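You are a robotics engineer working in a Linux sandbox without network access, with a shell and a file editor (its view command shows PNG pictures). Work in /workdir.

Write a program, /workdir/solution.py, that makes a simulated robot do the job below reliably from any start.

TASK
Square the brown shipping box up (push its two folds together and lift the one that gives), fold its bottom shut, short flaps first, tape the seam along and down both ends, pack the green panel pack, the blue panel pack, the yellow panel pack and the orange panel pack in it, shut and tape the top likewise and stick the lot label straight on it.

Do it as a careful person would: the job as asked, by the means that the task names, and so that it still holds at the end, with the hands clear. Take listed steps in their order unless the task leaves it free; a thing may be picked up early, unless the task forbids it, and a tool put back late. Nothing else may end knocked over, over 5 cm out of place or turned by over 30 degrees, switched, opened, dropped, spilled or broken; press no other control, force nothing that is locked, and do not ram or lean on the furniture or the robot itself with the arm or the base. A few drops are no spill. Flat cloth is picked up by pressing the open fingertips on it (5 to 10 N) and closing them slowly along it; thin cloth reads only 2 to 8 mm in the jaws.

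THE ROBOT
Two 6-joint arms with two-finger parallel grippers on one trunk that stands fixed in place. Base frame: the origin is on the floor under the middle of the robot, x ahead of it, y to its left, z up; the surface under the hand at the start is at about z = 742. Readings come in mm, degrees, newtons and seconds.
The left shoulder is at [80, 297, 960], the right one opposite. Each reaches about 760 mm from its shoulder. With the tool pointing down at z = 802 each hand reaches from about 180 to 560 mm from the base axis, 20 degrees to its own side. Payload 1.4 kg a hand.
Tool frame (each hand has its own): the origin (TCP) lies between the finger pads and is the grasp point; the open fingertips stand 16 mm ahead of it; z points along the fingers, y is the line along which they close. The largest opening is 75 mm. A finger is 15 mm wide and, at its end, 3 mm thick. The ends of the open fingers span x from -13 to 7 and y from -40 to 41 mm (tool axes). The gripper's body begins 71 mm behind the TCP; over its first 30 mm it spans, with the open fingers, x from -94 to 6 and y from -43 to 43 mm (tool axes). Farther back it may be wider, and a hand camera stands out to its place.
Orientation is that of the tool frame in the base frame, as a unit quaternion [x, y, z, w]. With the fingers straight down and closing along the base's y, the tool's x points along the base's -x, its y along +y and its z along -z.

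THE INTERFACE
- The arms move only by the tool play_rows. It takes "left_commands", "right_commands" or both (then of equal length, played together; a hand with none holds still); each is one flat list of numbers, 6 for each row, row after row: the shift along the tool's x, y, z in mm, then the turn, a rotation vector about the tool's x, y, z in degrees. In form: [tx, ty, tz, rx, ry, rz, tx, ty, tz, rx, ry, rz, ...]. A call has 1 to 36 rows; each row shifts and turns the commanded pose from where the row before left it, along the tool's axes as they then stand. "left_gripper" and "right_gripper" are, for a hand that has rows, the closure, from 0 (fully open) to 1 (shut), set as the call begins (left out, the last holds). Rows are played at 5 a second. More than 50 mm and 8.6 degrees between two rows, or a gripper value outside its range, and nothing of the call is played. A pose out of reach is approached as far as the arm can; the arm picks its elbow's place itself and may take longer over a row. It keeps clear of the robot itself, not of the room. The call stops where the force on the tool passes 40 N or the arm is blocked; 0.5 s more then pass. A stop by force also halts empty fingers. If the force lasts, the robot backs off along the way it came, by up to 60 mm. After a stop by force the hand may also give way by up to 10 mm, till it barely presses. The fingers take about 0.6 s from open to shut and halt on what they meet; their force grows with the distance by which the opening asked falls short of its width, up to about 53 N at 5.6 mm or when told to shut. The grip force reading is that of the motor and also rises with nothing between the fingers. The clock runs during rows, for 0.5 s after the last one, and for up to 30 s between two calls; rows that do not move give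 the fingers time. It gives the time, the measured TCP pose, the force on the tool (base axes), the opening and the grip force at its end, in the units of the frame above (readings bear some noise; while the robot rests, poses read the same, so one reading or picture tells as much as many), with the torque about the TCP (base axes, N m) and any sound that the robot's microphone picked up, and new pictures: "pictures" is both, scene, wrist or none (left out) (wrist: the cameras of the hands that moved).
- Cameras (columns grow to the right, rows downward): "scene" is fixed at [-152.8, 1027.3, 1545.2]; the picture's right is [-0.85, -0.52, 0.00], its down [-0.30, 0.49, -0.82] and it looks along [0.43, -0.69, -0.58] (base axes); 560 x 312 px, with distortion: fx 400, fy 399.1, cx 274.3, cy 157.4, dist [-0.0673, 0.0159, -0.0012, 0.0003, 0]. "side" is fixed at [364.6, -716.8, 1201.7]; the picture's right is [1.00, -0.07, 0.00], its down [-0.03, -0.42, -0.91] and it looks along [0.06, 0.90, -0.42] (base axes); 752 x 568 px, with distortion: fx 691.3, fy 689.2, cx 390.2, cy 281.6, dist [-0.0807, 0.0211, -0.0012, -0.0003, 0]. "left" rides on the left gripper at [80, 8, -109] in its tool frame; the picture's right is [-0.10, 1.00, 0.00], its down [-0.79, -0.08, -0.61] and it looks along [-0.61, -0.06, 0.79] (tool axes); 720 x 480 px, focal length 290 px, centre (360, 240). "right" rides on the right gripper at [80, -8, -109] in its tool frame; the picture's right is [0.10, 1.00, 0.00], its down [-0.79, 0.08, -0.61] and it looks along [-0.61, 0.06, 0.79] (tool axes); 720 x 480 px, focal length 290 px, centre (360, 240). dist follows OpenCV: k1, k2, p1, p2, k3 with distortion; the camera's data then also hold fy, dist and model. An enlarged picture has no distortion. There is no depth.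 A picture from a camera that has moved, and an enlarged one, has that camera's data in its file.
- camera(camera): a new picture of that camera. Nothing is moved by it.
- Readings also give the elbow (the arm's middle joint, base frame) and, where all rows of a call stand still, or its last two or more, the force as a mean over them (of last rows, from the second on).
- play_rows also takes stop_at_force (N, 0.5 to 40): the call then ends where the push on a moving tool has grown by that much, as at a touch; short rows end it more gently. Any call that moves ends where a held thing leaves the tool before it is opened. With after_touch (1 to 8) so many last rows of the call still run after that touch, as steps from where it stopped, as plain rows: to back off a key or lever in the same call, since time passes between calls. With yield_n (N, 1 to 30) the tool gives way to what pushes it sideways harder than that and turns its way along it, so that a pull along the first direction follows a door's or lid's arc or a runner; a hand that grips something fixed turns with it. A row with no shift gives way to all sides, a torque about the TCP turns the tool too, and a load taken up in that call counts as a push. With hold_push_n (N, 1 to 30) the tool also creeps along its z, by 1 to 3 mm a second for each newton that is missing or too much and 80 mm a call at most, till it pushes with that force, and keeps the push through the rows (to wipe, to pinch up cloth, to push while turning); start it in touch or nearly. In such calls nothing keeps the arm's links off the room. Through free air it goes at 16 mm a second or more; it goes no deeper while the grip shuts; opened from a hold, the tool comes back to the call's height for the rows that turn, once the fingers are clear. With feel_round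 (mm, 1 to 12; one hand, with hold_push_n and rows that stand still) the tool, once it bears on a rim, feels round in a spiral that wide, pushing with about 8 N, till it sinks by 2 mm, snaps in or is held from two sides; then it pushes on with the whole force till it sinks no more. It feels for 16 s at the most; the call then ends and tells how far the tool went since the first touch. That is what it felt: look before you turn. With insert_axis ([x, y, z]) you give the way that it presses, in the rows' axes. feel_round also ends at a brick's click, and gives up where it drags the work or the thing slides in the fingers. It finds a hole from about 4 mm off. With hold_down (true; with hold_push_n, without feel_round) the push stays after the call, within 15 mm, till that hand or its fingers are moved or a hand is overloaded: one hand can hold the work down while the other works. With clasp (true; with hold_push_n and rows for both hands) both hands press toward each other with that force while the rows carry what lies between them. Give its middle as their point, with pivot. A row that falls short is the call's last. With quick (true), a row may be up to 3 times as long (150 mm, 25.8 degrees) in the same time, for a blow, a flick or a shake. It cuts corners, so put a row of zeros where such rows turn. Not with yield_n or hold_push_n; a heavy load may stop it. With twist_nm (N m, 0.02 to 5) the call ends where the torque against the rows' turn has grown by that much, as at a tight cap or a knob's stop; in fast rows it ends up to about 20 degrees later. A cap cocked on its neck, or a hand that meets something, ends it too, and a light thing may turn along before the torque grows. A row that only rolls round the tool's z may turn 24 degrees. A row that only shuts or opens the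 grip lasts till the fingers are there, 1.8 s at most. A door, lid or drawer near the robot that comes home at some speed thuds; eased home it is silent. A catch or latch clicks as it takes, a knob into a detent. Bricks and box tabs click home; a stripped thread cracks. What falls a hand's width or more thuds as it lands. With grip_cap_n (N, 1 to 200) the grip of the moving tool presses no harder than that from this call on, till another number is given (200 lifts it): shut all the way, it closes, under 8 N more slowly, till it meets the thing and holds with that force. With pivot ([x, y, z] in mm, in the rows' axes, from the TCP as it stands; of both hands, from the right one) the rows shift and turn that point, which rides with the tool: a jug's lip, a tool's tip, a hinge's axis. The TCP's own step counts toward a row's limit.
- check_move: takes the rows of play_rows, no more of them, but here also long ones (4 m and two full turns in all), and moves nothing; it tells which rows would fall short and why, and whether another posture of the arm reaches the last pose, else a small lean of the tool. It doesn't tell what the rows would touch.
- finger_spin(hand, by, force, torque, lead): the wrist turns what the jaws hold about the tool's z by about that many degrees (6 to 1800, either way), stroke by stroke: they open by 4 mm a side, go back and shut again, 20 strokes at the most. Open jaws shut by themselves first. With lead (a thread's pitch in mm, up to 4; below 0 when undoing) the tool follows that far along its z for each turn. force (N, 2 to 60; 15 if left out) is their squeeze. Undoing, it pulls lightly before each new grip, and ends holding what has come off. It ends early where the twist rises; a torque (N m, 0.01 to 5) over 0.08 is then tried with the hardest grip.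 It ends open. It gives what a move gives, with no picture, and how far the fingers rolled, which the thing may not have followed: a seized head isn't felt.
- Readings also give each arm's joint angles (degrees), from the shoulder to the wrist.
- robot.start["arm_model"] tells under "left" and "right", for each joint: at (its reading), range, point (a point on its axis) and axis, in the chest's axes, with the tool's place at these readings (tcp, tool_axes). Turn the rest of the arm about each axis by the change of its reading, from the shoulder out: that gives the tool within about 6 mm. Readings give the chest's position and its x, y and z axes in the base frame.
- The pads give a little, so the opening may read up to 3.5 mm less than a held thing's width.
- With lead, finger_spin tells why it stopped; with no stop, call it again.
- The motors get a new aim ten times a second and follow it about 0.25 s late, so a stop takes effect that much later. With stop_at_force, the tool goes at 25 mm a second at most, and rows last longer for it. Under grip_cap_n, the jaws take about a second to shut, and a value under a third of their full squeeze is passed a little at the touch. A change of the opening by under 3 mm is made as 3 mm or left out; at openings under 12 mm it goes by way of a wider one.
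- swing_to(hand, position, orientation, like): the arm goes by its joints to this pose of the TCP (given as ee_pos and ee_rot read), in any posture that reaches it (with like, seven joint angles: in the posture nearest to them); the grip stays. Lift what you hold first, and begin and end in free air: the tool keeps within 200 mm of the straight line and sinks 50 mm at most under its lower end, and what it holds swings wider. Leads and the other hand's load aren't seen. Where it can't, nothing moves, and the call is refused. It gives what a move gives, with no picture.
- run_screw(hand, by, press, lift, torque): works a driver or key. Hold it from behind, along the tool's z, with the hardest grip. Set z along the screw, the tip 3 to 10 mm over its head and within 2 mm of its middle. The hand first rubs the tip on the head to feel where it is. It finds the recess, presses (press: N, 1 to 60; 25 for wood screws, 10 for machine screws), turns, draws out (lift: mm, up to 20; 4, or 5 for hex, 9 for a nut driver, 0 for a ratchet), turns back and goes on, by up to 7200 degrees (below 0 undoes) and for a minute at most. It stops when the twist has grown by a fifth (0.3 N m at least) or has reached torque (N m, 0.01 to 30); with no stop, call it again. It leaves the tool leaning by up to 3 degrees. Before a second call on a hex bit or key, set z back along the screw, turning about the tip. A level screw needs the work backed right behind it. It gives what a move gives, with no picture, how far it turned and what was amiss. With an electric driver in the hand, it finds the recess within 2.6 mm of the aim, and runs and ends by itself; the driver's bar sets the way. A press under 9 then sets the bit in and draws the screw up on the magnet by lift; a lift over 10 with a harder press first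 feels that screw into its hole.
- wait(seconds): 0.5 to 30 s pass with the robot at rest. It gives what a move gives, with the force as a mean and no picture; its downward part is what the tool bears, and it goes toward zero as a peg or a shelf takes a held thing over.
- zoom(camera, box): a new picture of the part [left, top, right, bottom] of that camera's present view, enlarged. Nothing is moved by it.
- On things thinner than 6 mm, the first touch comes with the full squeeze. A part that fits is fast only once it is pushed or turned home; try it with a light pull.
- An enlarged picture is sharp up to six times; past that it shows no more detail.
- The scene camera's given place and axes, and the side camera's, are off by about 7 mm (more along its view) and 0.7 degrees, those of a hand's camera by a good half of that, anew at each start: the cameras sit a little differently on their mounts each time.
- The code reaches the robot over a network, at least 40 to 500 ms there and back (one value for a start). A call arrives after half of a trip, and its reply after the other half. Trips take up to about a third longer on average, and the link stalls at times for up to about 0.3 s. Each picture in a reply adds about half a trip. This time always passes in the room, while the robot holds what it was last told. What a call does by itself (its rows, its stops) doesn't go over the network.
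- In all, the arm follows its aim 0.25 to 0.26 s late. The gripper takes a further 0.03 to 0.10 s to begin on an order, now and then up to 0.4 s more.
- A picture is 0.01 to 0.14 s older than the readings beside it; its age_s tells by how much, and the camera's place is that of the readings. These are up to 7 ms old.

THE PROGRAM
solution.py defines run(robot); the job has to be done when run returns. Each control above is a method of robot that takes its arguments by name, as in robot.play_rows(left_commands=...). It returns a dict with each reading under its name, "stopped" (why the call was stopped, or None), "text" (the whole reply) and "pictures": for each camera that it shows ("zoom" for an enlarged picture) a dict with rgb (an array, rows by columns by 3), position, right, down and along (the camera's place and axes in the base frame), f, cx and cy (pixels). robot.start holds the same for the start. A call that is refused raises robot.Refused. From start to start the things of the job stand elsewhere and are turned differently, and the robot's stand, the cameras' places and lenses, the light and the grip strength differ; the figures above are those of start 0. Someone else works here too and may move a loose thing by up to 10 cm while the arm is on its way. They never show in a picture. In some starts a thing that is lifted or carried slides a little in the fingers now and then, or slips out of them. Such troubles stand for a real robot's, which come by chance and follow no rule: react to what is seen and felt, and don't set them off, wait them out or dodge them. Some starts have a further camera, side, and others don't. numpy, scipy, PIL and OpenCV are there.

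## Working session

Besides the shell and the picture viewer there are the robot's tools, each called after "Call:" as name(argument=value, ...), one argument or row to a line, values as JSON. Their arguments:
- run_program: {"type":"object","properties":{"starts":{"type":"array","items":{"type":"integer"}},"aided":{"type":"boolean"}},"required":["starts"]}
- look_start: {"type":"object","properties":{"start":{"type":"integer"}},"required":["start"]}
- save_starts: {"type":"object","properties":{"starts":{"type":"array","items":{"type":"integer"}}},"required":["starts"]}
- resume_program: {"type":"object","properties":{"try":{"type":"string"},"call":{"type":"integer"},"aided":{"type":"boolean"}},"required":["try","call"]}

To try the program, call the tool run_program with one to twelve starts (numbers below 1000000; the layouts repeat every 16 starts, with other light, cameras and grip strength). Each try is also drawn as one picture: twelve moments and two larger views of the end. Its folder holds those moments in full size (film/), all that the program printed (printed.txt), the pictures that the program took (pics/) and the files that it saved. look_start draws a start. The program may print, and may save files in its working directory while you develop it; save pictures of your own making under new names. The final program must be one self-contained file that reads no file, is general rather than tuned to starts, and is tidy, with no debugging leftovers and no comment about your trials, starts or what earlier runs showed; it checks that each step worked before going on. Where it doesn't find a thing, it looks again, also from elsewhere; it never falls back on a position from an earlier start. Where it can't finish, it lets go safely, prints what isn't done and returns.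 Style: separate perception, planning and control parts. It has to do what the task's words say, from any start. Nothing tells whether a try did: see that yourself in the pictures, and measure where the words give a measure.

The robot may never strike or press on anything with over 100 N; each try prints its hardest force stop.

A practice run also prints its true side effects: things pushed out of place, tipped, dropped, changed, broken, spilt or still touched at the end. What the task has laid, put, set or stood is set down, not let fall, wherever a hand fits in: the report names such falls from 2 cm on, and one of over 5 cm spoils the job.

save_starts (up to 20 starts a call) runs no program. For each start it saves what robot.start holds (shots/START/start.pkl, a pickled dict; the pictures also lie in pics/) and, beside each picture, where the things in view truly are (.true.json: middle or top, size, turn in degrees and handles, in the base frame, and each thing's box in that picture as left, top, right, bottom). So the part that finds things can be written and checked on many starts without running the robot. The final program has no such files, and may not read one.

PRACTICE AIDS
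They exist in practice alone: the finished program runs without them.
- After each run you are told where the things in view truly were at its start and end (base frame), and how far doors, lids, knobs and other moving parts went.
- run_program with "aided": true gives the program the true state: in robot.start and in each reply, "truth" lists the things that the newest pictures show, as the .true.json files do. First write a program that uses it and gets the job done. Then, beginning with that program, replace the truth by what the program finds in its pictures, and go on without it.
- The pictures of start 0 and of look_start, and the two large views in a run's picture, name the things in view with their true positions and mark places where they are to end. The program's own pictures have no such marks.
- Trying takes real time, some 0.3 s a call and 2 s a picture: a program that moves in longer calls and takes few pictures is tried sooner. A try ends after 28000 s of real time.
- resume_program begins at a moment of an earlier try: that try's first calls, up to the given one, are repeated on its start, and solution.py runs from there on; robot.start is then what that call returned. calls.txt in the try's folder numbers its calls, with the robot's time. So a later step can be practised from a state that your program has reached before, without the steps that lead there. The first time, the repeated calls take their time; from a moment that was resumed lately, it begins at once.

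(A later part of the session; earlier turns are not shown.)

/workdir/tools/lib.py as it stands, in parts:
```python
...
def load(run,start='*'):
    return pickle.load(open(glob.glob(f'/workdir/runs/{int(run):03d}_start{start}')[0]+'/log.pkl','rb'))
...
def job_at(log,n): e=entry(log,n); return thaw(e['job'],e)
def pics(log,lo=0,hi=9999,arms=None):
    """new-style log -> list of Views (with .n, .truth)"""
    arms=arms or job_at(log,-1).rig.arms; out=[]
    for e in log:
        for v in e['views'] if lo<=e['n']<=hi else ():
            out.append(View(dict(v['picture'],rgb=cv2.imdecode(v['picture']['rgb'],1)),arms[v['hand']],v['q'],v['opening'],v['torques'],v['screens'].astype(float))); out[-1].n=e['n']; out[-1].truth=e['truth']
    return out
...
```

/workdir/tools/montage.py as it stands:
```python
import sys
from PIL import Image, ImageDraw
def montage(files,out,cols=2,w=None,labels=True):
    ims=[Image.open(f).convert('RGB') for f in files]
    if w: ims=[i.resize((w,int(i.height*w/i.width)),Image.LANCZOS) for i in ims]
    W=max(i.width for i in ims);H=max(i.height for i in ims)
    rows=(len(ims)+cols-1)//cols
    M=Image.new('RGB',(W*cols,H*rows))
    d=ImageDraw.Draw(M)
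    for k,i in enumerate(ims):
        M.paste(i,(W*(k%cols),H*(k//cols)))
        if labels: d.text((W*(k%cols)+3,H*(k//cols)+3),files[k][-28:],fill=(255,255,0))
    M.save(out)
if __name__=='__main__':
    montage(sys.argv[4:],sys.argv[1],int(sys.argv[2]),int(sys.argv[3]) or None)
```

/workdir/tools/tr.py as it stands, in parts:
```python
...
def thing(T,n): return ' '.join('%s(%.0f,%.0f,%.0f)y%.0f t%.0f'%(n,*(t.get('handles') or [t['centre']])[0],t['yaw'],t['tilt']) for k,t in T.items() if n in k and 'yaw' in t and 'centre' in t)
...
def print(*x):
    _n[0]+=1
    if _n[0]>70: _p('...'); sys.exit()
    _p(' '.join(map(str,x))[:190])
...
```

Call:
resume_program(
  try="081_start84",
  call=310,
  aided=true,
)

```text
start 84: the program ran to its end; ended at 740 s after 19 calls; force stops 0; side effects: lot gun is still touched; picture: runs/082_start84/film.png
truly, at the start (base frame, mm): brown shipping box middle [442.0, -61.0, 744.0], turned -100.0 degrees; green panel pack middle [276.0, 236.0, 760.0], turned 158.0 degrees; brown shipping box inside top [398.0, -53.0, 820.0], turned -100.0 degrees; blue panel pack middle [307.0, 132.0, 761.0], turned 107.0 degrees; yellow panel pack middle [411.0, -356.0, 761.0], turned -177.0 degrees; orange panel pack middle [556.0, -378.0, 761.0], turned -34.0 degrees; lot label middle [433.0, 298.0, 815.0], turned -97.0 degrees; brown shipping box back bottom flap middle [328.0, -193.0, 753.0], turned to 0.0 degrees (shut 90.0, open 0.0); brown shipping box right bottom flap middle [326.0, -228.0, 746.0], turned to -0.0 degrees (shut 90.0, open 0.0); brown shipping box back wall middle [416.0, -209.0, 753.0], turned to 178.0 degrees (shut 90.0, open 0.0); brown shipping box front bottom flap middle [354.0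, -46.0, 744.0], turned to 0.0 degrees (shut 90.0, open 0.0); brown shipping box left bottom flap middle [365.0, -12.0, 750.0], turned to 0.0 degrees (shut 90.0, open 0.0); label feeder middle [471.0, 294.0, 777.0], turned -97.0 degrees; brown shipping box left wall middle [448.0, -27.0, 750.0], turned to 2.0 degrees (shut 90.0, open 0.0); brown shipping box back top flap middle [503.0, -224.0, 753.0], turned to 0.0 degrees (shut 90.0, open 0.0); brown shipping box front top flap middle [529.0, -77.0, 744.0], turned to 0.0 degrees (shut 90.0, open 0.0)
truly, at the end (base frame, mm): brown shipping box middle [344.0, -86.0, 868.0], turned -45.0 degrees; green panel pack middle [276.0, 236.0, 760.0], turned 158.0 degrees; brown shipping box inside top [399.0, -32.0, 913.0], turned -45.0 degrees; blue panel pack middle [484.0, 142.0, 760.0], turned 159.0 degrees; yellow panel pack middle [360.0, -398.0, 760.0], turned 162.0 degrees; orange panel pack middle [556.0, -378.0, 761.0], turned -34.0 degrees; lot label middle [433.0, 298.0, 815.0], turned -97.0 degrees; brown shipping box back bottom flap middle [431.0, -10.0, 919.0], turned to 90.1 degrees (shut 90.0, open 0.0); brown shipping box left bottom flap middle [348.0, 17.0, 913.0], turned to 93.5 degrees (shut 90.0, open 0.0); red tape gun middle [466.0, -116.0, 1071.0], turned 114.0 degrees; brown shipping box back wall middle [458.0, 17.0, 868.0], turned to 92.4 degrees (shut 90.0, open 0.0); brown shipping box front bottom flap middle [371.0, -59.0, 919.0], turned to 90.4 degrees (shut 90.0, open 0.0); brown shipping box left wall middle [323.0, 45.0, 868.0], turned to 87.6 degrees (shut 90.0, open 0.0); brown shipping box right bottom flap middle [454.0, -86.0, 914.0], turned to 91.5 degrees (shut 90.0, open 0.0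); brown shipping box back top flap middle [456.0, 15.0, 780.0], turned to 3.4 degrees (shut 90.0, open 0.0); brown shipping box left top flap middle [323.0, 45.0, 784.0], turned to -0.0 degrees (shut 90.0, open 0.0)
truly, parts that move: brown shipping box back bottom flap turns from 90 (shut) to 0 (open) degrees: 0 at the start, 0 to 90.1 on the way, 90.1 at the end; brown shipping box right bottom flap turns from 90 (shut) to 0 (open) degrees: -0 at the start, -0 to 167.6 on the way, 91.5 at the end; brown shipping box back wall turns from 90 (shut) to 0 (open) degrees: 178 at the start, 90.6 to 178 on the way, 92.4 at the end; brown shipping box front bottom flap turns from 90 (shut) to 0 (open) degrees: 0 at the start, 0 to 90.4 on the way, 90.4 at the end; brown shipping box left bottom flap turns from 90 (shut) to 0 (open) degrees: 0 at the start, 0 to 170.5 on the way, 93.5 at the end; brown shipping box left wall turns from 90 (shut) to 0 (open) degrees: 2 at the start, 2 to 89.4 on the way, 87.6 at the end; brown shipping box back top flap turns from 90 (shut) to 0 (open) degrees: 0 at the start, -0.4 to 3.7 on the way, 3.4 at the end; brown shipping box front top flap turns from 90 (shut) to 0 (open) degrees: 0 at the start, -1.8 to 2.5 on the way, -1.5 at the end
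```

```bash
cd /workdir && python3 tools/tr.py 082 84 310 330 -a -h | head -40; cat tools/last.sh; tools/last.sh zoom 4 400
```

```text
310 720s __init__    mid(402,-34,868)y-45 t90 w87 B94/92/90/90 T-0/-0/-2/4
311 720s main>peek    
312 720s main>peek    
       need hold the box for taping 19.55
313 725s main L  l[341,1,964] F[-1,0,-1] w30.0 
314 725s main>peek    
315 725s main>peek    
       grip [36.3  0.3  2. ] [0. 0. 0.]
316 727s main>look R  r[450,-106,1134] F[0,0,2] w21.8 
317 727s main    
       now (array([44. ,  0. ,  0.8]), array([0., 0., 0.]))
318 730s main>travel L  l[371,-3,979] F[-2,3,-1] w0.0 mid(401,-34,868)y-45 t90 w88 B94/92/90/90 T-0/-0/-2/4
319 730s main>travel>peek    
320 730s main>travel>peek    
321 733s main>travel L  l[412,8,1009] F[3,-2,1] w0.0 
322 733s main>travel>peek    
323 733s main>travel>peek    
324 736s main>travel L  l[430,28,1007] F[2,0,0] w0.0 
325 736s main>travel>peek    
326 736s main>travel>peek    
327 739s main>travel L  l[402,37,957] F[4,-1,0] w0.0 mid(401,-34,868)y-45 t90 w88 B94/92/90/90 T-0/-0/-2/3
328 739s main>travel>peek    
329 739s main>travel>peek    
#!/bin/bash
# last.sh pattern cols width [first] [count] : montage of the newest run's pictures
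d=${RUN:-$(ls -d /workdir/runs/*/ | tail -1)}
python3 /workdir/tools/montage.py /workdir/view/m.png $2 $3 $(ls $d/pics/*.png | grep -v '/000_' | grep -E "$1" | tail -n +${4:-1} | head -${5:-24})
```

View /workdir/view/m.png

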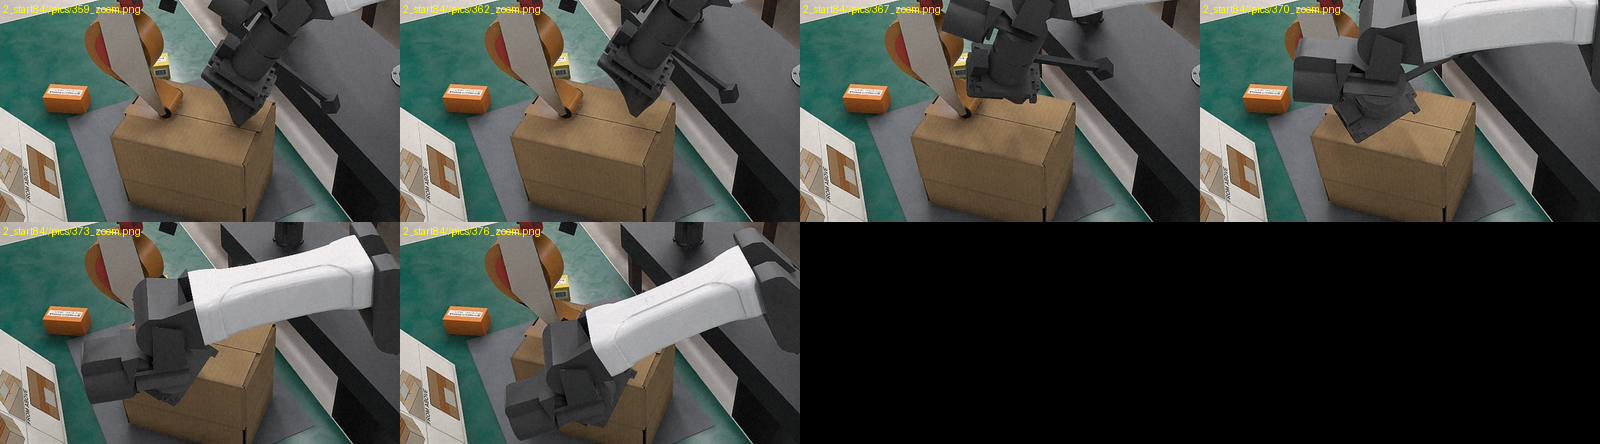

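```bash
cd /workdir && cat src/45_fitting.py src/47_scene.py src/25_things.py
```

```text
# ======================================================================================
# Perception: fitting shapes to coloured outlines
# ======================================================================================

ON_TABLE = vec(60, 60, 1.5, 0, 0, 30)       # how far a thing may have shifted and turned, in its own axes


class Sighting:
    """A fitted pose and joints, the share and length of the outline that agree with them, and their uncertainty."""

    def __init__(self, pose, joints, share, length, doubt):
        self.pose, self.joints, self.share, self.length, self.doubt = pose, joints, share, length, doubt

    def sound(self, share=.6, doubt=3.0):
        return self.share >= share and self.doubt <= doubt


def outline_samples(view, parts, known):
    """Points on the visible outline of a union of convex parts: their weights on the corners, and the mm that each stands for."""
    pixels, depths = view.project(np.vstack(parts))
    starts = np.cumsum([0] + [len(part) for part in parts])
    hulls = [start + cv2.convexHull(pixels[start:end].astype(np.float32), returnPoints=False)[:, 0]
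             for start, end in zip(starts, starts[1:]) if depths[start:end].min() > 10]
    covered = np.zeros_like(known)
    weights, lengths = [np.zeros((0, len(pixels)))], []
    for hull in hulls:
        cv2.fillConvexPoly(covered, np.round(np.clip(pixels[hull], -9000, 9000)).astype(np.int32), 1)
        for i, j in zip(hull, np.roll(hull, 1)):
            length = np.linalg.norm(pixels[i] - pixels[j]) * np.sqrt(depths[i] * depths[j]) / view.f
            count = int(np.clip(length / 7, 1, 16))
            part = (np.arange(count) + .5) / count
            weights.append(np.zeros((count, len(pixels))))
            weights[-1][:, i], weights[-1][:, j] = part, 1 - part
            lengths += [length / count] * count
    weights = np.vstack(weights)
    seen = view.sample(known * (1 - cv2.erode(covered, np.ones((5, 5)))), weights @ np.vstack(parts)) > .9
    return weights[seen], np.array(lengths)[seen]


def fit_shape(shape, views, guess, spread=ON_TABLE, scales=(25, 15, 8, 5, 3, 2, 1.5, 1.5), tolerance=3):
    """Moves a shape from a guessed pose until its outlines lie on those in the views."""
    spreads = np.r_[spread, shape.spreads]
    basis = np.diag(spreads)[spreads > 0]

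    def placed(state):
        change = state @ basis
        pose, joints = guess @ Pose(change[:3], from_rotvec(change[3:6])), shape.joints + change[6:]
        return pose, joints, {colour: [pose @ part for part in parts] for colour, parts in shape.layers(*joints).items()}

    state, probe = np.zeros(len(basis)), np.diag(.4 / spreads[spreads > 0])
    for scale in scales:
        variants = [placed(state + change)[2] for change in np.vstack([0 * state, probe])]
        misses, lengths = [], []
        for colour, parts in variants[0].items():
            corners = np.array([np.vstack(variant[colour]) for variant in variants])
            for view in views:
                distance, known = view.outline(colour)
                weights, length = outline_samples(view, parts, known)
                misses.append(view.sample(distance, weights @ corners) * view.project(weights @ corners[0])[1] / view.f)
                lengths.append(length)
        misses, lengths = np.hstack(misses), np.concatenate(lengths)
        slopes = (misses[1:] - misses[0]) / np.diag(probe)[:, None]
        weighted = slopes * lengths / 30 / (1 + (misses[0] / scale) ** 2) ** 2 / (scale / 1.5) ** 2
        covariance = np.linalg.inv(weighted @ slopes.T + np.eye(len(state)))
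        state = state - covariance @ (weighted @ misses[0] + state)
    agreeing = lengths @ (np.abs(misses[0]) < tolerance)
    doubt = np.sqrt(np.diag(basis.T @ covariance @ basis)[:6].max())
    return Sighting(*placed(state)[:2], agreeing / max(lengths.sum(), 1), agreeing, doubt)


class Chart:
    """A top view of the table's reachable part, as a grid of cells."""

    CELL, ORIGIN, CELLS = 4.0, vec(80, -900), (200, 450)

    @classmethod
    def points(cls, z):
        cells = np.moveaxis(np.indices(cls.CELLS), 0, -1)
        return np.dstack([cls.ORIGIN + cls.CELL * cells, np.full(cls.CELLS, z)])

    @classmethod
    def votes(cls, views, colour, z):
        """For each cell at this height, from -1 to 1, how far the views agree that it has this colour."""
        points = cls.points(z)
        total, count = 0, .3
        for view in views:
            known = view.known(colour)
            total += view.sample(known * (2 * view.masks[colour].astype(np.float32) - 1), points)
            count += view.sample(known, points)
        return total / count


def likely_poses(shape, views, z, yaws, count=9):
    """The places on the table where a shape's top view matches the colours best."""
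    layers = shape.layers(*shape.joints)
    reach = int(max(np.linalg.norm(np.vstack(parts)[:, :2], axis=1).max() for parts in layers.values()) / Chart.CELL) + 5
    scores = np.zeros((len(yaws),) + Chart.CELLS, np.float32)
    for weight, (colour, parts) in zip((1, .6), layers.items()):
        low, high = np.percentile(parts[0][:, 2], (0, 100)) + z
        votes = np.min([Chart.votes(views, colour, height) for height in ((low, high) if high - low > 90 else (high,))], axis=0)
        for score, yaw in zip(scores, yaws):
            inside = np.zeros((2 * reach + 1,) * 2, np.float32)
            for part in parts:
                cells = (flat_pose((0, 0, 0), yaw) @ part)[:, 1::-1] / Chart.CELL + reach
                cv2.fillConvexPoly(inside, cv2.convexHull(np.round(cells).astype(np.int32)), 1)
            rim = cv2.dilate(inside, np.ones((7, 7))) - inside
            score += weight * cv2.filter2D(votes, -1, inside / inside.sum() - rim / rim.sum(), borderType=cv2.BORDER_CONSTANT)
    poses = []
    for _ in range(count):
        k, i, j = np.unravel_index(scores.argmax(), scores.shape)
        poses.append(flat_pose((*(Chart.ORIGIN + Chart.CELL * vec(i, j)), z), yaws[k]))
        scores[:, max(i - 6, 0):i + 7, max(j - 6, 0):j + 7] = -9
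    return poses


def best_sighting(sightings):
    return max(sightings, key=lambda s: s.share * min(1, 3 / s.doubt) * s.length ** .2)


def search_shape(shape, views, z, yaws, guesses=()):
    """Finds a shape anywhere on the table."""
    sightings = []
    for pose in [at_height(guess, z) for guess in guesses] + likely_poses(shape, views, z, yaws):
        sightings.append(fit_shape(shape, views, pose))
        sighting = best_sighting(sightings)
        if len(sightings) >= len(guesses) + 3 and sighting.sound(.75):
            break
    return best_sighting([sighting, fit_shape(shape, views, sighting.pose)])


# ======================================================================================
# Perception: the table and what lies on it
# ======================================================================================

SURVEY_POSTURES = [[-15, -8, 103, 85, 90, -15], [-15, 10, 87, 70, 88, -10], [35, 16, 80, 82, 90, 22], [40, -6, 103, 84, 90, 40]]
FURNITURE = [Block(Pose((500, 0, TABLE_Z - 100)), (1400, 2400, 200)), Block(Pose((0, 0, 826)), (338, 880, 82))]
NOT_YET_SEEN = [Block(Pose((615, 0, 885), turn(EY, CARD_LEAN)), (12, 1460, 340)), Block(Pose((500, 0, 790)), (700, 1400, 100))]


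class Scene(dict):
    """The loose things by name, the table's outline and the fixed obstacles."""

    def __init__(self):
        super().__init__((thing.name, thing) for thing in (sleeve(spread=0), tape_gun(), lot_label(), *map(pack, PACK_COLOURS)))
        self.fixed, self.table = FURNITURE + NOT_YET_SEEN, None

    def put(self, thing, pose):
        self[thing.name], thing.pose = thing, pose
        return thing

    def blocks(self, *without):
        return self.fixed + [block for name, thing in self.items() if thing.pose and name not in without for block in thing.blocks()]

    def inset(self, points):
        """How far the outermost of these points lies inside the table's edge."""
        return min(cv2.pointPolygonTest(self.table, (float(x), float(y)), True) for x, y, *_ in points)


def find_card(points):
    """The leaning instruction card, as the plane that most of the scene points above the table lie on."""
    points = points[(points[:, 2] > TABLE_Z + 20) & (points[:, 2] < TABLE_Z + 300) & (np.abs(points[:, 1]) < 600)]
    most, card = 0, None
    for yaw in range(-35, 36):
        R = turn(EZ, yaw) @ turn(EY, CARD_LEAN)
        depth, across, _ = (points @ R).T
        near = np.abs(depth - np.arange(-100, 500, 3)[:, None]) < 5
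        on = near[near.sum(1).argmax()]
        if on.sum() > most:
            middle = R @ vec(depth[on].mean(), np.percentile(across[on], (2, 98)).mean(), 0)
            most, card = on.sum(), Pose(middle + R[:, 2] * (TABLE_Z - middle[2]) / R[2, 2], R)
    if most < 30:
        raise Failure('the instruction card is not found')
    return Block(card, (60, CARD_WIDTH + 30, CARD_HEIGHT), (28, 0, CARD_HEIGHT / 2))


def find_table(views):
    """The outline of the table top, as a convex polygon."""
    green = cv2.morphologyEx((Chart.votes(views, 'table', TABLE_Z) > .2).astype(np.uint8), cv2.MORPH_OPEN, np.ones((3, 3)))
    count, labels = cv2.connectedComponents(green)
    pieces = [Chart.points(0)[labels == k][:, :2] for k in range(1, count)]
    pieces = [piece for piece in pieces if len(piece) > 100 and np.abs(piece[:, 1]).min() < 500]
    if not pieces:
        raise Failure('the table is not found')
    return cv2.convexHull(np.vstack(pieces).astype(np.float32))[:, 0]


def recognise(thing, views):
    """Looks for a thing where it was, then round about, anywhere and in its other forms; gives it and its sighting, or None."""
    guesses, found = [], []
    if thing.pose:
        sighting = fit_shape(thing.shape, views, at_height(thing.pose, thing.z))
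        if sighting.sound(.8):
            return thing, sighting
        guesses = [sighting.pose] + [thing.pose.moved(70 * level(bearing)) for bearing in range(0, 360, 60)]
        found = [(thing, sighting)]
    for form in [thing] + [variant() for variant in thing.variants]:
        found.append((form, search_shape(form.shape, views, form.z, form.yaws, guesses)))
        if found[-1][1].sound(.8):
            break

    def trust(item):
        form, sighting = item
        before = thing.pose or sighting.pose
        turned = abs(wrap(sighting.pose.yaw - before.yaw, form.yaws.stop - form.yaws.start))
        return sighting.share - .04 * (form is not thing) - .1 * (before.gap(sighting.pose)[0] > 120) - .41 * (turned > 100)
    return max((item for item in found if item[1].sound() and trust(item) > .6), key=trust, default=None)


def height_error(scene, views):
    """By how much the calibrated arms see the things on the table too high."""
    free = ON_TABLE + (0, 0, 5, 0, 0, 0)
    errors = [fit_shape(thing.shape, views, thing.pose, free).pose.p[2] - thing.z for thing in scene.values() if thing.pose]
    return float(np.median(errors or 0))


TAPE_CONTRAST = .12


def patch_tint(view, centre, u, v):
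    """The hue of a small rectangle with these half sides, or None where it is hidden or seen edge on."""
    points = centre + np.array([a * u + b * v for a in np.linspace(-1, 1, 9) for b in np.linspace(-1, 1, 9)])
    if view.sample(view.clear, points).min() > .9 and unit(view.pose.p - centre) @ unit(np.cross(u, v)) > .3:
        return np.array([np.median(view.sample(tint, points)) for tint in view.tints[:2]])


def tape_contrasts(box, views):
    """How the hue along the tape's way, from one end wall to the other, differs from the card beside it; NaN where unseen."""
    stations = [((x, 0, 2), EX) for x in np.linspace(-96, 96, 9)] + [((end * HALF_LENGTH, 0, -28), -end * EZ) for end in (-1, 1)]
    contrasts = []
    for point, along in stations:
        rows = [[patch_tint(view, box @ (point + EY * y), box.R @ along * 9, box.R[:, 1] * 9) for y in (-12, 12, -44, 44)] for view in views]
        contrasts.append(max((np.linalg.norm(row[k] - row[k + 2]) for row in rows for k in (0, 1)
                              if row[k] is not None and row[k + 2] is not None), default=np.nan))
    return np.array(contrasts)


def moved_to(thing, views):
    """The new place of a thing, if these views show that it has been shifted."""
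    sighting = fit_shape(thing.shape, views, thing.pose)
    if not sighting.sound(.7, 5):
        sighting = search_shape(thing.shape, views, thing.z, thing.yaws)
    return at_height(sighting.pose, thing.z) if sighting.sound(.8) and 18 < thing.pose.gap(sighting.pose)[0] < 130 else None


def seen_grip(thing, grip, view):
    """The grip in which a hand's own view shows what it took in this grip; None if that has done more than shift a little."""
    shape = Shape({colour: [grip.inv() @ part for part in parts] for colour, parts in thing.shape.layers().items()})
    sighting = fit_shape(shape, [view], view.tool, vec(12, 1, 4, 0, 0, 0))
    return grip @ sighting.pose.inv() @ view.tool if sighting.share > (.35 if thing.name in PACK_COLOURS else .7) else None


def shows_pack(view, thing, pose):
    """Whether a pack's colour shows round the edge of its top, as it would with the pack at this pose."""
    points = pose @ (np.array(list(itertools.product(np.linspace(-.42, .42, 15), (-.39, -.33, .33, .39), [0]))) * thing.bulk[0][0])
    return view.sample(view.masks['table' if thing.name == 'green' else thing.name], points).mean() > .35


def label_twist(label, views, expected):
    """How a pinched label is shifted and turned in its plane from this pose; None if it is not seen there."""
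    pinch = Pose(LABEL_PINCH)
    sighting = max((fit_shape(label.shape, views, expected @ pinch @ Pose(R=turn(EZ, twist) @ turn(EX, -4)) @ pinch.inv(), vec(8, 8, 4, 6, 4, 10))
                    for twist in (0, -10, 10)), key=lambda sighting: sighting.share)
    offset = expected.inv() @ sighting.pose
    return flat_pose(offset.p * (1, 1, 0), offset.yaw) if sighting.share > .55 else None


# ======================================================================================
# The things of the job
# ======================================================================================

# The flat or lying box has its frame on the mat under the middle of the lower long wall, the standing box in the
# middle of its upper rim; x runs along the long walls to the robot's right.
HALF_LENGTH, HALF_WIDTH, WALL, FLAP, BOARD = 113.0, 78.0, 101.0, 76.0, 3.5
LONG_WALL, SHORT_WALL, HALF_SLEEVE = 220.0, 150.0, WALL / 2 + FLAP
SHORT_HINGE, LONG_HINGE = 111.5, 76.5
UPRIGHT_RIM, UPTURNED_RIM = MAT_Z + WALL + 1, MAT_Z + WALL + FLAP
PACK_COLOURS = ('green', 'blue', 'yellow', 'orange')
MOVABLE = ('tape gun', *PACK_COLOURS)
PACK_SIZES = ((82, 46, 40), (82, 40, 46), (46, 40, 82))      # as it lies, fallen on its side, standing on end
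LABEL_SIZE, LABEL_Z = (60, 90, 0), 815.0      # the label's y runs from its free end into the feeder
LABEL_PINCH = vec(0, -35, 0)
GUN_Z = 769.0       # the gun's frame lies in the middle of its handle, with x toward its nose
GUN_HUB, GUN_ROLLER = vec(130, 27, 0), vec(231, -32, 0)
CARD_LEAN, CARD_WIDTH, CARD_HEIGHT = 31.0, 440.0, 330.0


def title(name):
    return name + ' panel pack' * (name in PACK_COLOURS)


def cuboid(size, centre=(0, 0, 0)):
    return np.array(list(itertools.product((-.5, .5), repeat=3))) * size + centre


def disc(radius, centre):
    return np.array([radius * level(a) for a in range(0, 360, 20)]) + centre


class Block:
    """A box-shaped obstacle."""

    def __init__(self, pose, size, centre=(0, 0, 0)):
        self.pose, self.half = pose @ Pose(centre), np.asarray(size, float) / 2

    def corners(self):
        return self.pose @ cuboid(2 * self.half)


class Shape:
    """How a thing looks: `layers(*joints)` gives its convex parts, as arrays of corners, for each colour."""

    def __init__(self, layers, joints=(), spreads=()):
        self.layers = layers if callable(layers) else partial(dict, layers)
        self.joints, self.spreads = np.array(joints, float), np.array(spreads, float)


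def sleeve_layers(angle):
    wall = cuboid((LONG_WALL + BOARD * sind(angle), 2 * HALF_SLEEVE, BOARD), (0, 0, BOARD / 2))
    return {'card': [np.vstack([wall, wall + SHORT_WALL * vec(cosd(angle), 0, sind(angle)) + EZ * BOARD])]}


def box_layers(depth, shear, *flaps):
    """The standing box with this shear and these angles of its left, right, near and far flaps."""
    parts = [cuboid((LONG_WALL + BOARD, SHORT_WALL + 2 * BOARD, depth), (0, 0, -depth / 2))]
    for inward, angle in zip((EX, -EX, EY, -EY), flaps):
        width, hinge = (SHORT_WALL, -inward * LONG_WALL / 2 - EZ * 4) if inward[0] else (LONG_WALL, -inward * LONG_HINGE)
        frame = Pose(hinge, axes(EZ * cosd(angle) + inward * sind(angle), np.cross(EZ, inward)))
        parts.append(frame @ cuboid((width - 6, BOARD, FLAP), (0, 0, FLAP / 2)))
    return {'card': [part + np.outer(part[:, 1], (sind(shear), cosd(shear) - 1, 0)) for part in parts]}


class Thing:
    """A loose thing: how it looks and lies, its bulk as blocks and as spheres in its own frame, and where it is."""

    def __init__(self, name, shape, z, yaws, bulk, spheres=None, weight=0, centre=(0, 0, 0), variants=()):
        self.name, self.shape, self.z, self.yaws, self.bulk = name, shape, z, yaws, bulk
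        self.spheres, self.weight, self.centre, self.variants = spheres, weight, centre, variants
        self.pose, self.source, self.joints = None, None, shape.joints

    def blocks(self, pose=None):
        return [Block(pose or self.pose, size, centre) for size, centre in self.bulk]


def placed_spheres(pose, spheres):
    return np.column_stack([pose @ spheres[:, :3], spheres[:, 3]])


def sleeve(angle=2.0, spread=40):
    """The box lying on a long wall, its end walls raised by this angle."""
    lean, height = SHORT_WALL * cosd(angle), SHORT_WALL * sind(angle) + 2 * BOARD
    bulk = [((LONG_WALL + abs(lean) + 2 * BOARD, 2 * HALF_SLEEVE, height), (lean / 2, 0, height / 2))]
    return Thing('box', Shape(sleeve_layers, [angle], [spread]), MAT_Z, range(-135, -44, 5), bulk,
                 variants=[partial(sleeve, other) for other in (2, 30, 60, 90) if spread])


def standing_box(rim, short=0, long=0, spread=25, variants=None):
    """The box standing with its upper rim at this height and its upper flaps folded in by these angles."""
    depth, above = rim - MAT_Z, FLAP * cosd(min(short, long)) + 1
    shape = Shape(partial(box_layers, depth), [0, short, short, long, long], [3] + [spread] * 4)
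    bulk = [((2 * HALF_LENGTH, 2 * HALF_WIDTH, depth + above), (0, 0, (above - depth) / 2))]
    return Thing('box', shape, rim, range(-160, 20, 6), bulk,
                 variants=variants or [partial(standing_box, rim, *flaps) for flaps in ((0, 0), (70, 48), (90, 90))])


def pack(colour, size=PACK_SIZES[0]):
    """A pack about the middle of its top; the green one stands out from the table by that face alone."""
    length, width, height = size
    layers = {colour: [cuboid((length, width, 0)) if colour == 'green' else cuboid(size, (0, 0, -height / 2))]}
    if size == PACK_SIZES[0]:
        layers['white'] = [cuboid((73, 19, 0))]
    centres = np.vstack([cuboid(vec(*size) - 22), cuboid((0, width - 22, height - 22))[:4]]) - EZ * height / 2
    return Thing(colour, Shape(layers), TABLE_Z + height, range(0, 180, 10), [(size, (0, 0, -height / 2))],
                 np.column_stack([centres, [14] * 12]), .8, (0, 0, -height / 2),
                 [partial(pack, colour, other) for other in PACK_SIZES if other != size])


def tape_gun():
    handle = np.vstack([cuboid((126, 21, 22)), cuboid((119, 14, 30))]) + EX * 5.5
    bulk = [((130, 24, 44), (5, 0, -7)), ((40, 56, 30), (55, 4, -14)), ((108, 108, 58), GUN_HUB), ((62, 70, 56), (214, -10, -1))]
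    spheres = ([(x, 0, 0, 18) for x in (-45, -20, 5, 30, 55)] + [(x, y, z, 16) for x, y in ((200, -10), (232, -28)) for z in (-16, 0, 16)]
               + [(*(GUN_HUB + 30 * level(a) + EZ * z), 24) for a in range(0, 360, 60) for z in (-8, 8)])
    return Thing('tape gun', Shape({'red': [handle, disc(36, GUN_HUB + EZ * 24)]}), GUN_Z, range(0, 360, 6), bulk,
                 np.array(spheres, float), 4.4, (102, 15, -2))


def lot_label():
    """The label, with the feeder that it lies on as part of its bulk."""
    return Thing('lot label', Shape({'white': [cuboid(LABEL_SIZE)]}), LABEL_Z, range(-180, 0, 10),
                 [((122, 120, 75), (0, 38, -38)), ((60, 90, 2), (0, 0, 0))],
                 np.array([(x, y, -4, 17) for x in (-15, 15) for y in (-28, 0, 28)], float))
```

```bash
cd /workdir && cat src/30_view.py && cat > tools/guns.py <<'E'
exec(open('/workdir/tools/lib.py').read())
def gun_views(first=72):
    out=[]
    for d in sorted(glob.glob('/workdir/runs/*_start*')):
        run,st=os.path.basename(d).split('_start')
        if int(run)<first or not os.path.exists(d+'/log.pkl'): continue
        L=load(run,st)
        for k,e in enumerate(L):
            if 'check_load' in e['where'] and e['views']:
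                j=job_at(L,e['n']) if 'job' in e else None
                h=e['views'][0]['hand']; ld=j.rig.loads[h]
                if ld and ld.thing.name=='tape gun':
                    v=pics(L,e['n'],e['n'],j.rig.arms)[0]; v.tag=f'{run}_{st}:{e["n"]}'; v.where='>'.join(e['where'][:-2]); v.grip=ld.grip; v.after=L[k+1]['truth']; out.append(v)
    return out
if __name__=='__main__':
    V=gun_views(); pickle.dump(V,open('/tmp/gunviews.pkl','wb')); print(len(V))
E
time python3 tools/guns.py
```

```text
# ======================================================================================
# Perception: pictures
# ======================================================================================


class View:
    """A hand camera's picture, placed where that camera truly was; `screens` are spheres that may hide the scene."""

    def __init__(self, picture, arm, q, opening, torques, screens):
        self.rgb, self.arm, self.q, self.opening, self.torques = picture['rgb'], arm, q, opening, torques
        self.f, self.centre = picture['f'], vec(picture['cx'], picture['cy']) - .5
        self.read = Pose(picture['position'], axes(picture['along'], picture['right']))
        self.screens, self.outlines = screens, {}
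        self.place()

    def place(self):
        """Applies the arm's present calibration."""
        self.tool = self.arm.correction(self.q, self.torques) @ self.read @ CAMERA_MOUNT[self.arm.hand].inv()
        self.pose = self.tool @ self.arm.mount()

    def project(self, points):
        """Pixels and depths of points."""
        d = (np.asarray(points, float) - self.pose.p) @ self.pose.R
        return self.centre + self.f * d[..., :2] / np.maximum(d[..., 2:], 1), d[..., 2]

    def rays(self, pixels):
        xy = (np.asarray(pixels, float) - self.centre) / self.f
        d = np.concatenate([xy, np.ones_like(xy[..., :1])], -1) @ self.pose.R.T
        return d / np.linalg.norm(d, axis=-1, keepdims=True)

    def sample(self, image, points):
        """An image's values at the places where these points show; 0 outside the picture."""
        pixels, depths = self.project(points)
        return map_coordinates(image, np.moveaxis(pixels, -1, 0)[::-1], np.float32, order=1) * (depths > 20)

    @cached_property
    def clear(self):
        """Mask of the pixels that the robot itself does not cover."""
        mask = np.ones(self.rgb.shape[:2], np.uint8)
        finger = np.array([(11, -2, 19), (11, 7, 19), (-14, -2, 19), (-14, 7, 19),
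                           (-94, -2, -66), (9, -2, -66), (9, 26, -66), (-94, 26, -66)]) + EY * self.opening / 2
        for part in (finger, finger * (1, -1, 1), cuboid((106, 104, 65), (-43, 0, -92.5))):
            pixels = self.project(self.tool @ part)[0]
            cv2.fillConvexPoly(mask, cv2.convexHull(np.clip(pixels, -9000, 9000).astype(np.int32)), 0)
        offsets = self.screens[:, :3] - self.pose.p
        tangents = np.sqrt(np.maximum((offsets ** 2).sum(1) - (self.screens[:, 3] + 8) ** 2, 0))
        pixels = np.dstack(np.meshgrid(np.arange(3, mask.shape[1], 6), np.arange(3, mask.shape[0], 6)))
        return mask * cv2.resize((self.rays(pixels) @ offsets.T < tangents).all(2).astype(np.uint8), mask.shape[::-1])

    @cached_property
    def tints(self):
        """Logarithms of red over green, of green over blue, and of green over the gripper's grey."""
        light = np.log(cv2.GaussianBlur(self.rgb, (3, 3), .6) / self.arm.grey + .07).astype(np.float32)
        return light[..., 0] - light[..., 1], light[..., 1] - light[..., 2], light[..., 1]

    @cached_property
    def masks(self):
        """The pixels of each colour."""
        a, b, light = self.tints
        table = (a < -.22) & (b > -.02) & (b < .4)
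        neutral = (np.abs(a) < .14) & (np.abs(b) < .15)
        masks = {'table': table, 'grey': neutral & (light < 1.05), 'white': neutral & (light >= 1.05),
                 'green': table & (light > np.median(light[table]) + .17) if table.any() else table,
                 'card': (a > .07) & (a < .34) & (b > .17) & (b < .56), 'red': (a > .27) & (b < np.minimum(a - .18, .4)),
                 'orange': (a > .28) & (a < .85) & (b >= .5), 'yellow': (a > -.2) & (a <= .28) & (b >= .56),
                 'blue': (a < -.3) & (b < -.17), 'dark': (light < -.9) | neutral & (light < 0)}
        masks = {name: mask.astype(np.uint8) for name, mask in masks.items()}
        masks['card'] = cv2.morphologyEx(masks['card'], cv2.MORPH_CLOSE, np.ones((3, 3)))
        labels = cv2.morphologyEx(masks['white'], cv2.MORPH_CLOSE, np.ones((3, 3)))
        cv2.drawContours(masks['white'], cv2.findContours(labels, cv2.RETR_EXTERNAL, cv2.CHAIN_APPROX_NONE)[0], -1, 1, -1)
        return {name: cv2.medianBlur(mask, 3) for name, mask in masks.items()}

    def known(self, colour):
        """Mask of the pixels that tell whether a thing of this colour is there, and not behind another."""
        hiding = ('red', 'orange', 'yellow', 'blue') if colour == 'card' else ('card',) if colour in PACK_COLOURS else ()
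        hidden = sum((self.masks[name] for name in hiding), np.zeros_like(self.clear))
        return self.clear * (cv2.dilate(cv2.erode(hidden, np.ones((3, 3))), np.ones((7, 7))) == 0)

    def outline(self, colour):
        """Each pixel's distance outside this colour's outline, and the mask of the pixels that count."""
        if colour not in self.outlines:
            mask, known = self.masks[colour], self.known(colour)
            outside, inside = (np.minimum(cv2.distanceTransform(1 - side * known, cv2.DIST_L2, 5), 500) for side in (mask, 1 - mask))
            distance = cv2.GaussianBlur(outside - inside + mask - np.float32(.5), (3, 3), .8)
            self.outlines[colour] = distance, cv2.erode(known, np.ones((7, 7)), borderValue=0)
        return self.outlines[colour]


116
real	0m2.869s
user	0m1.416s
sys	0m1.556s
```

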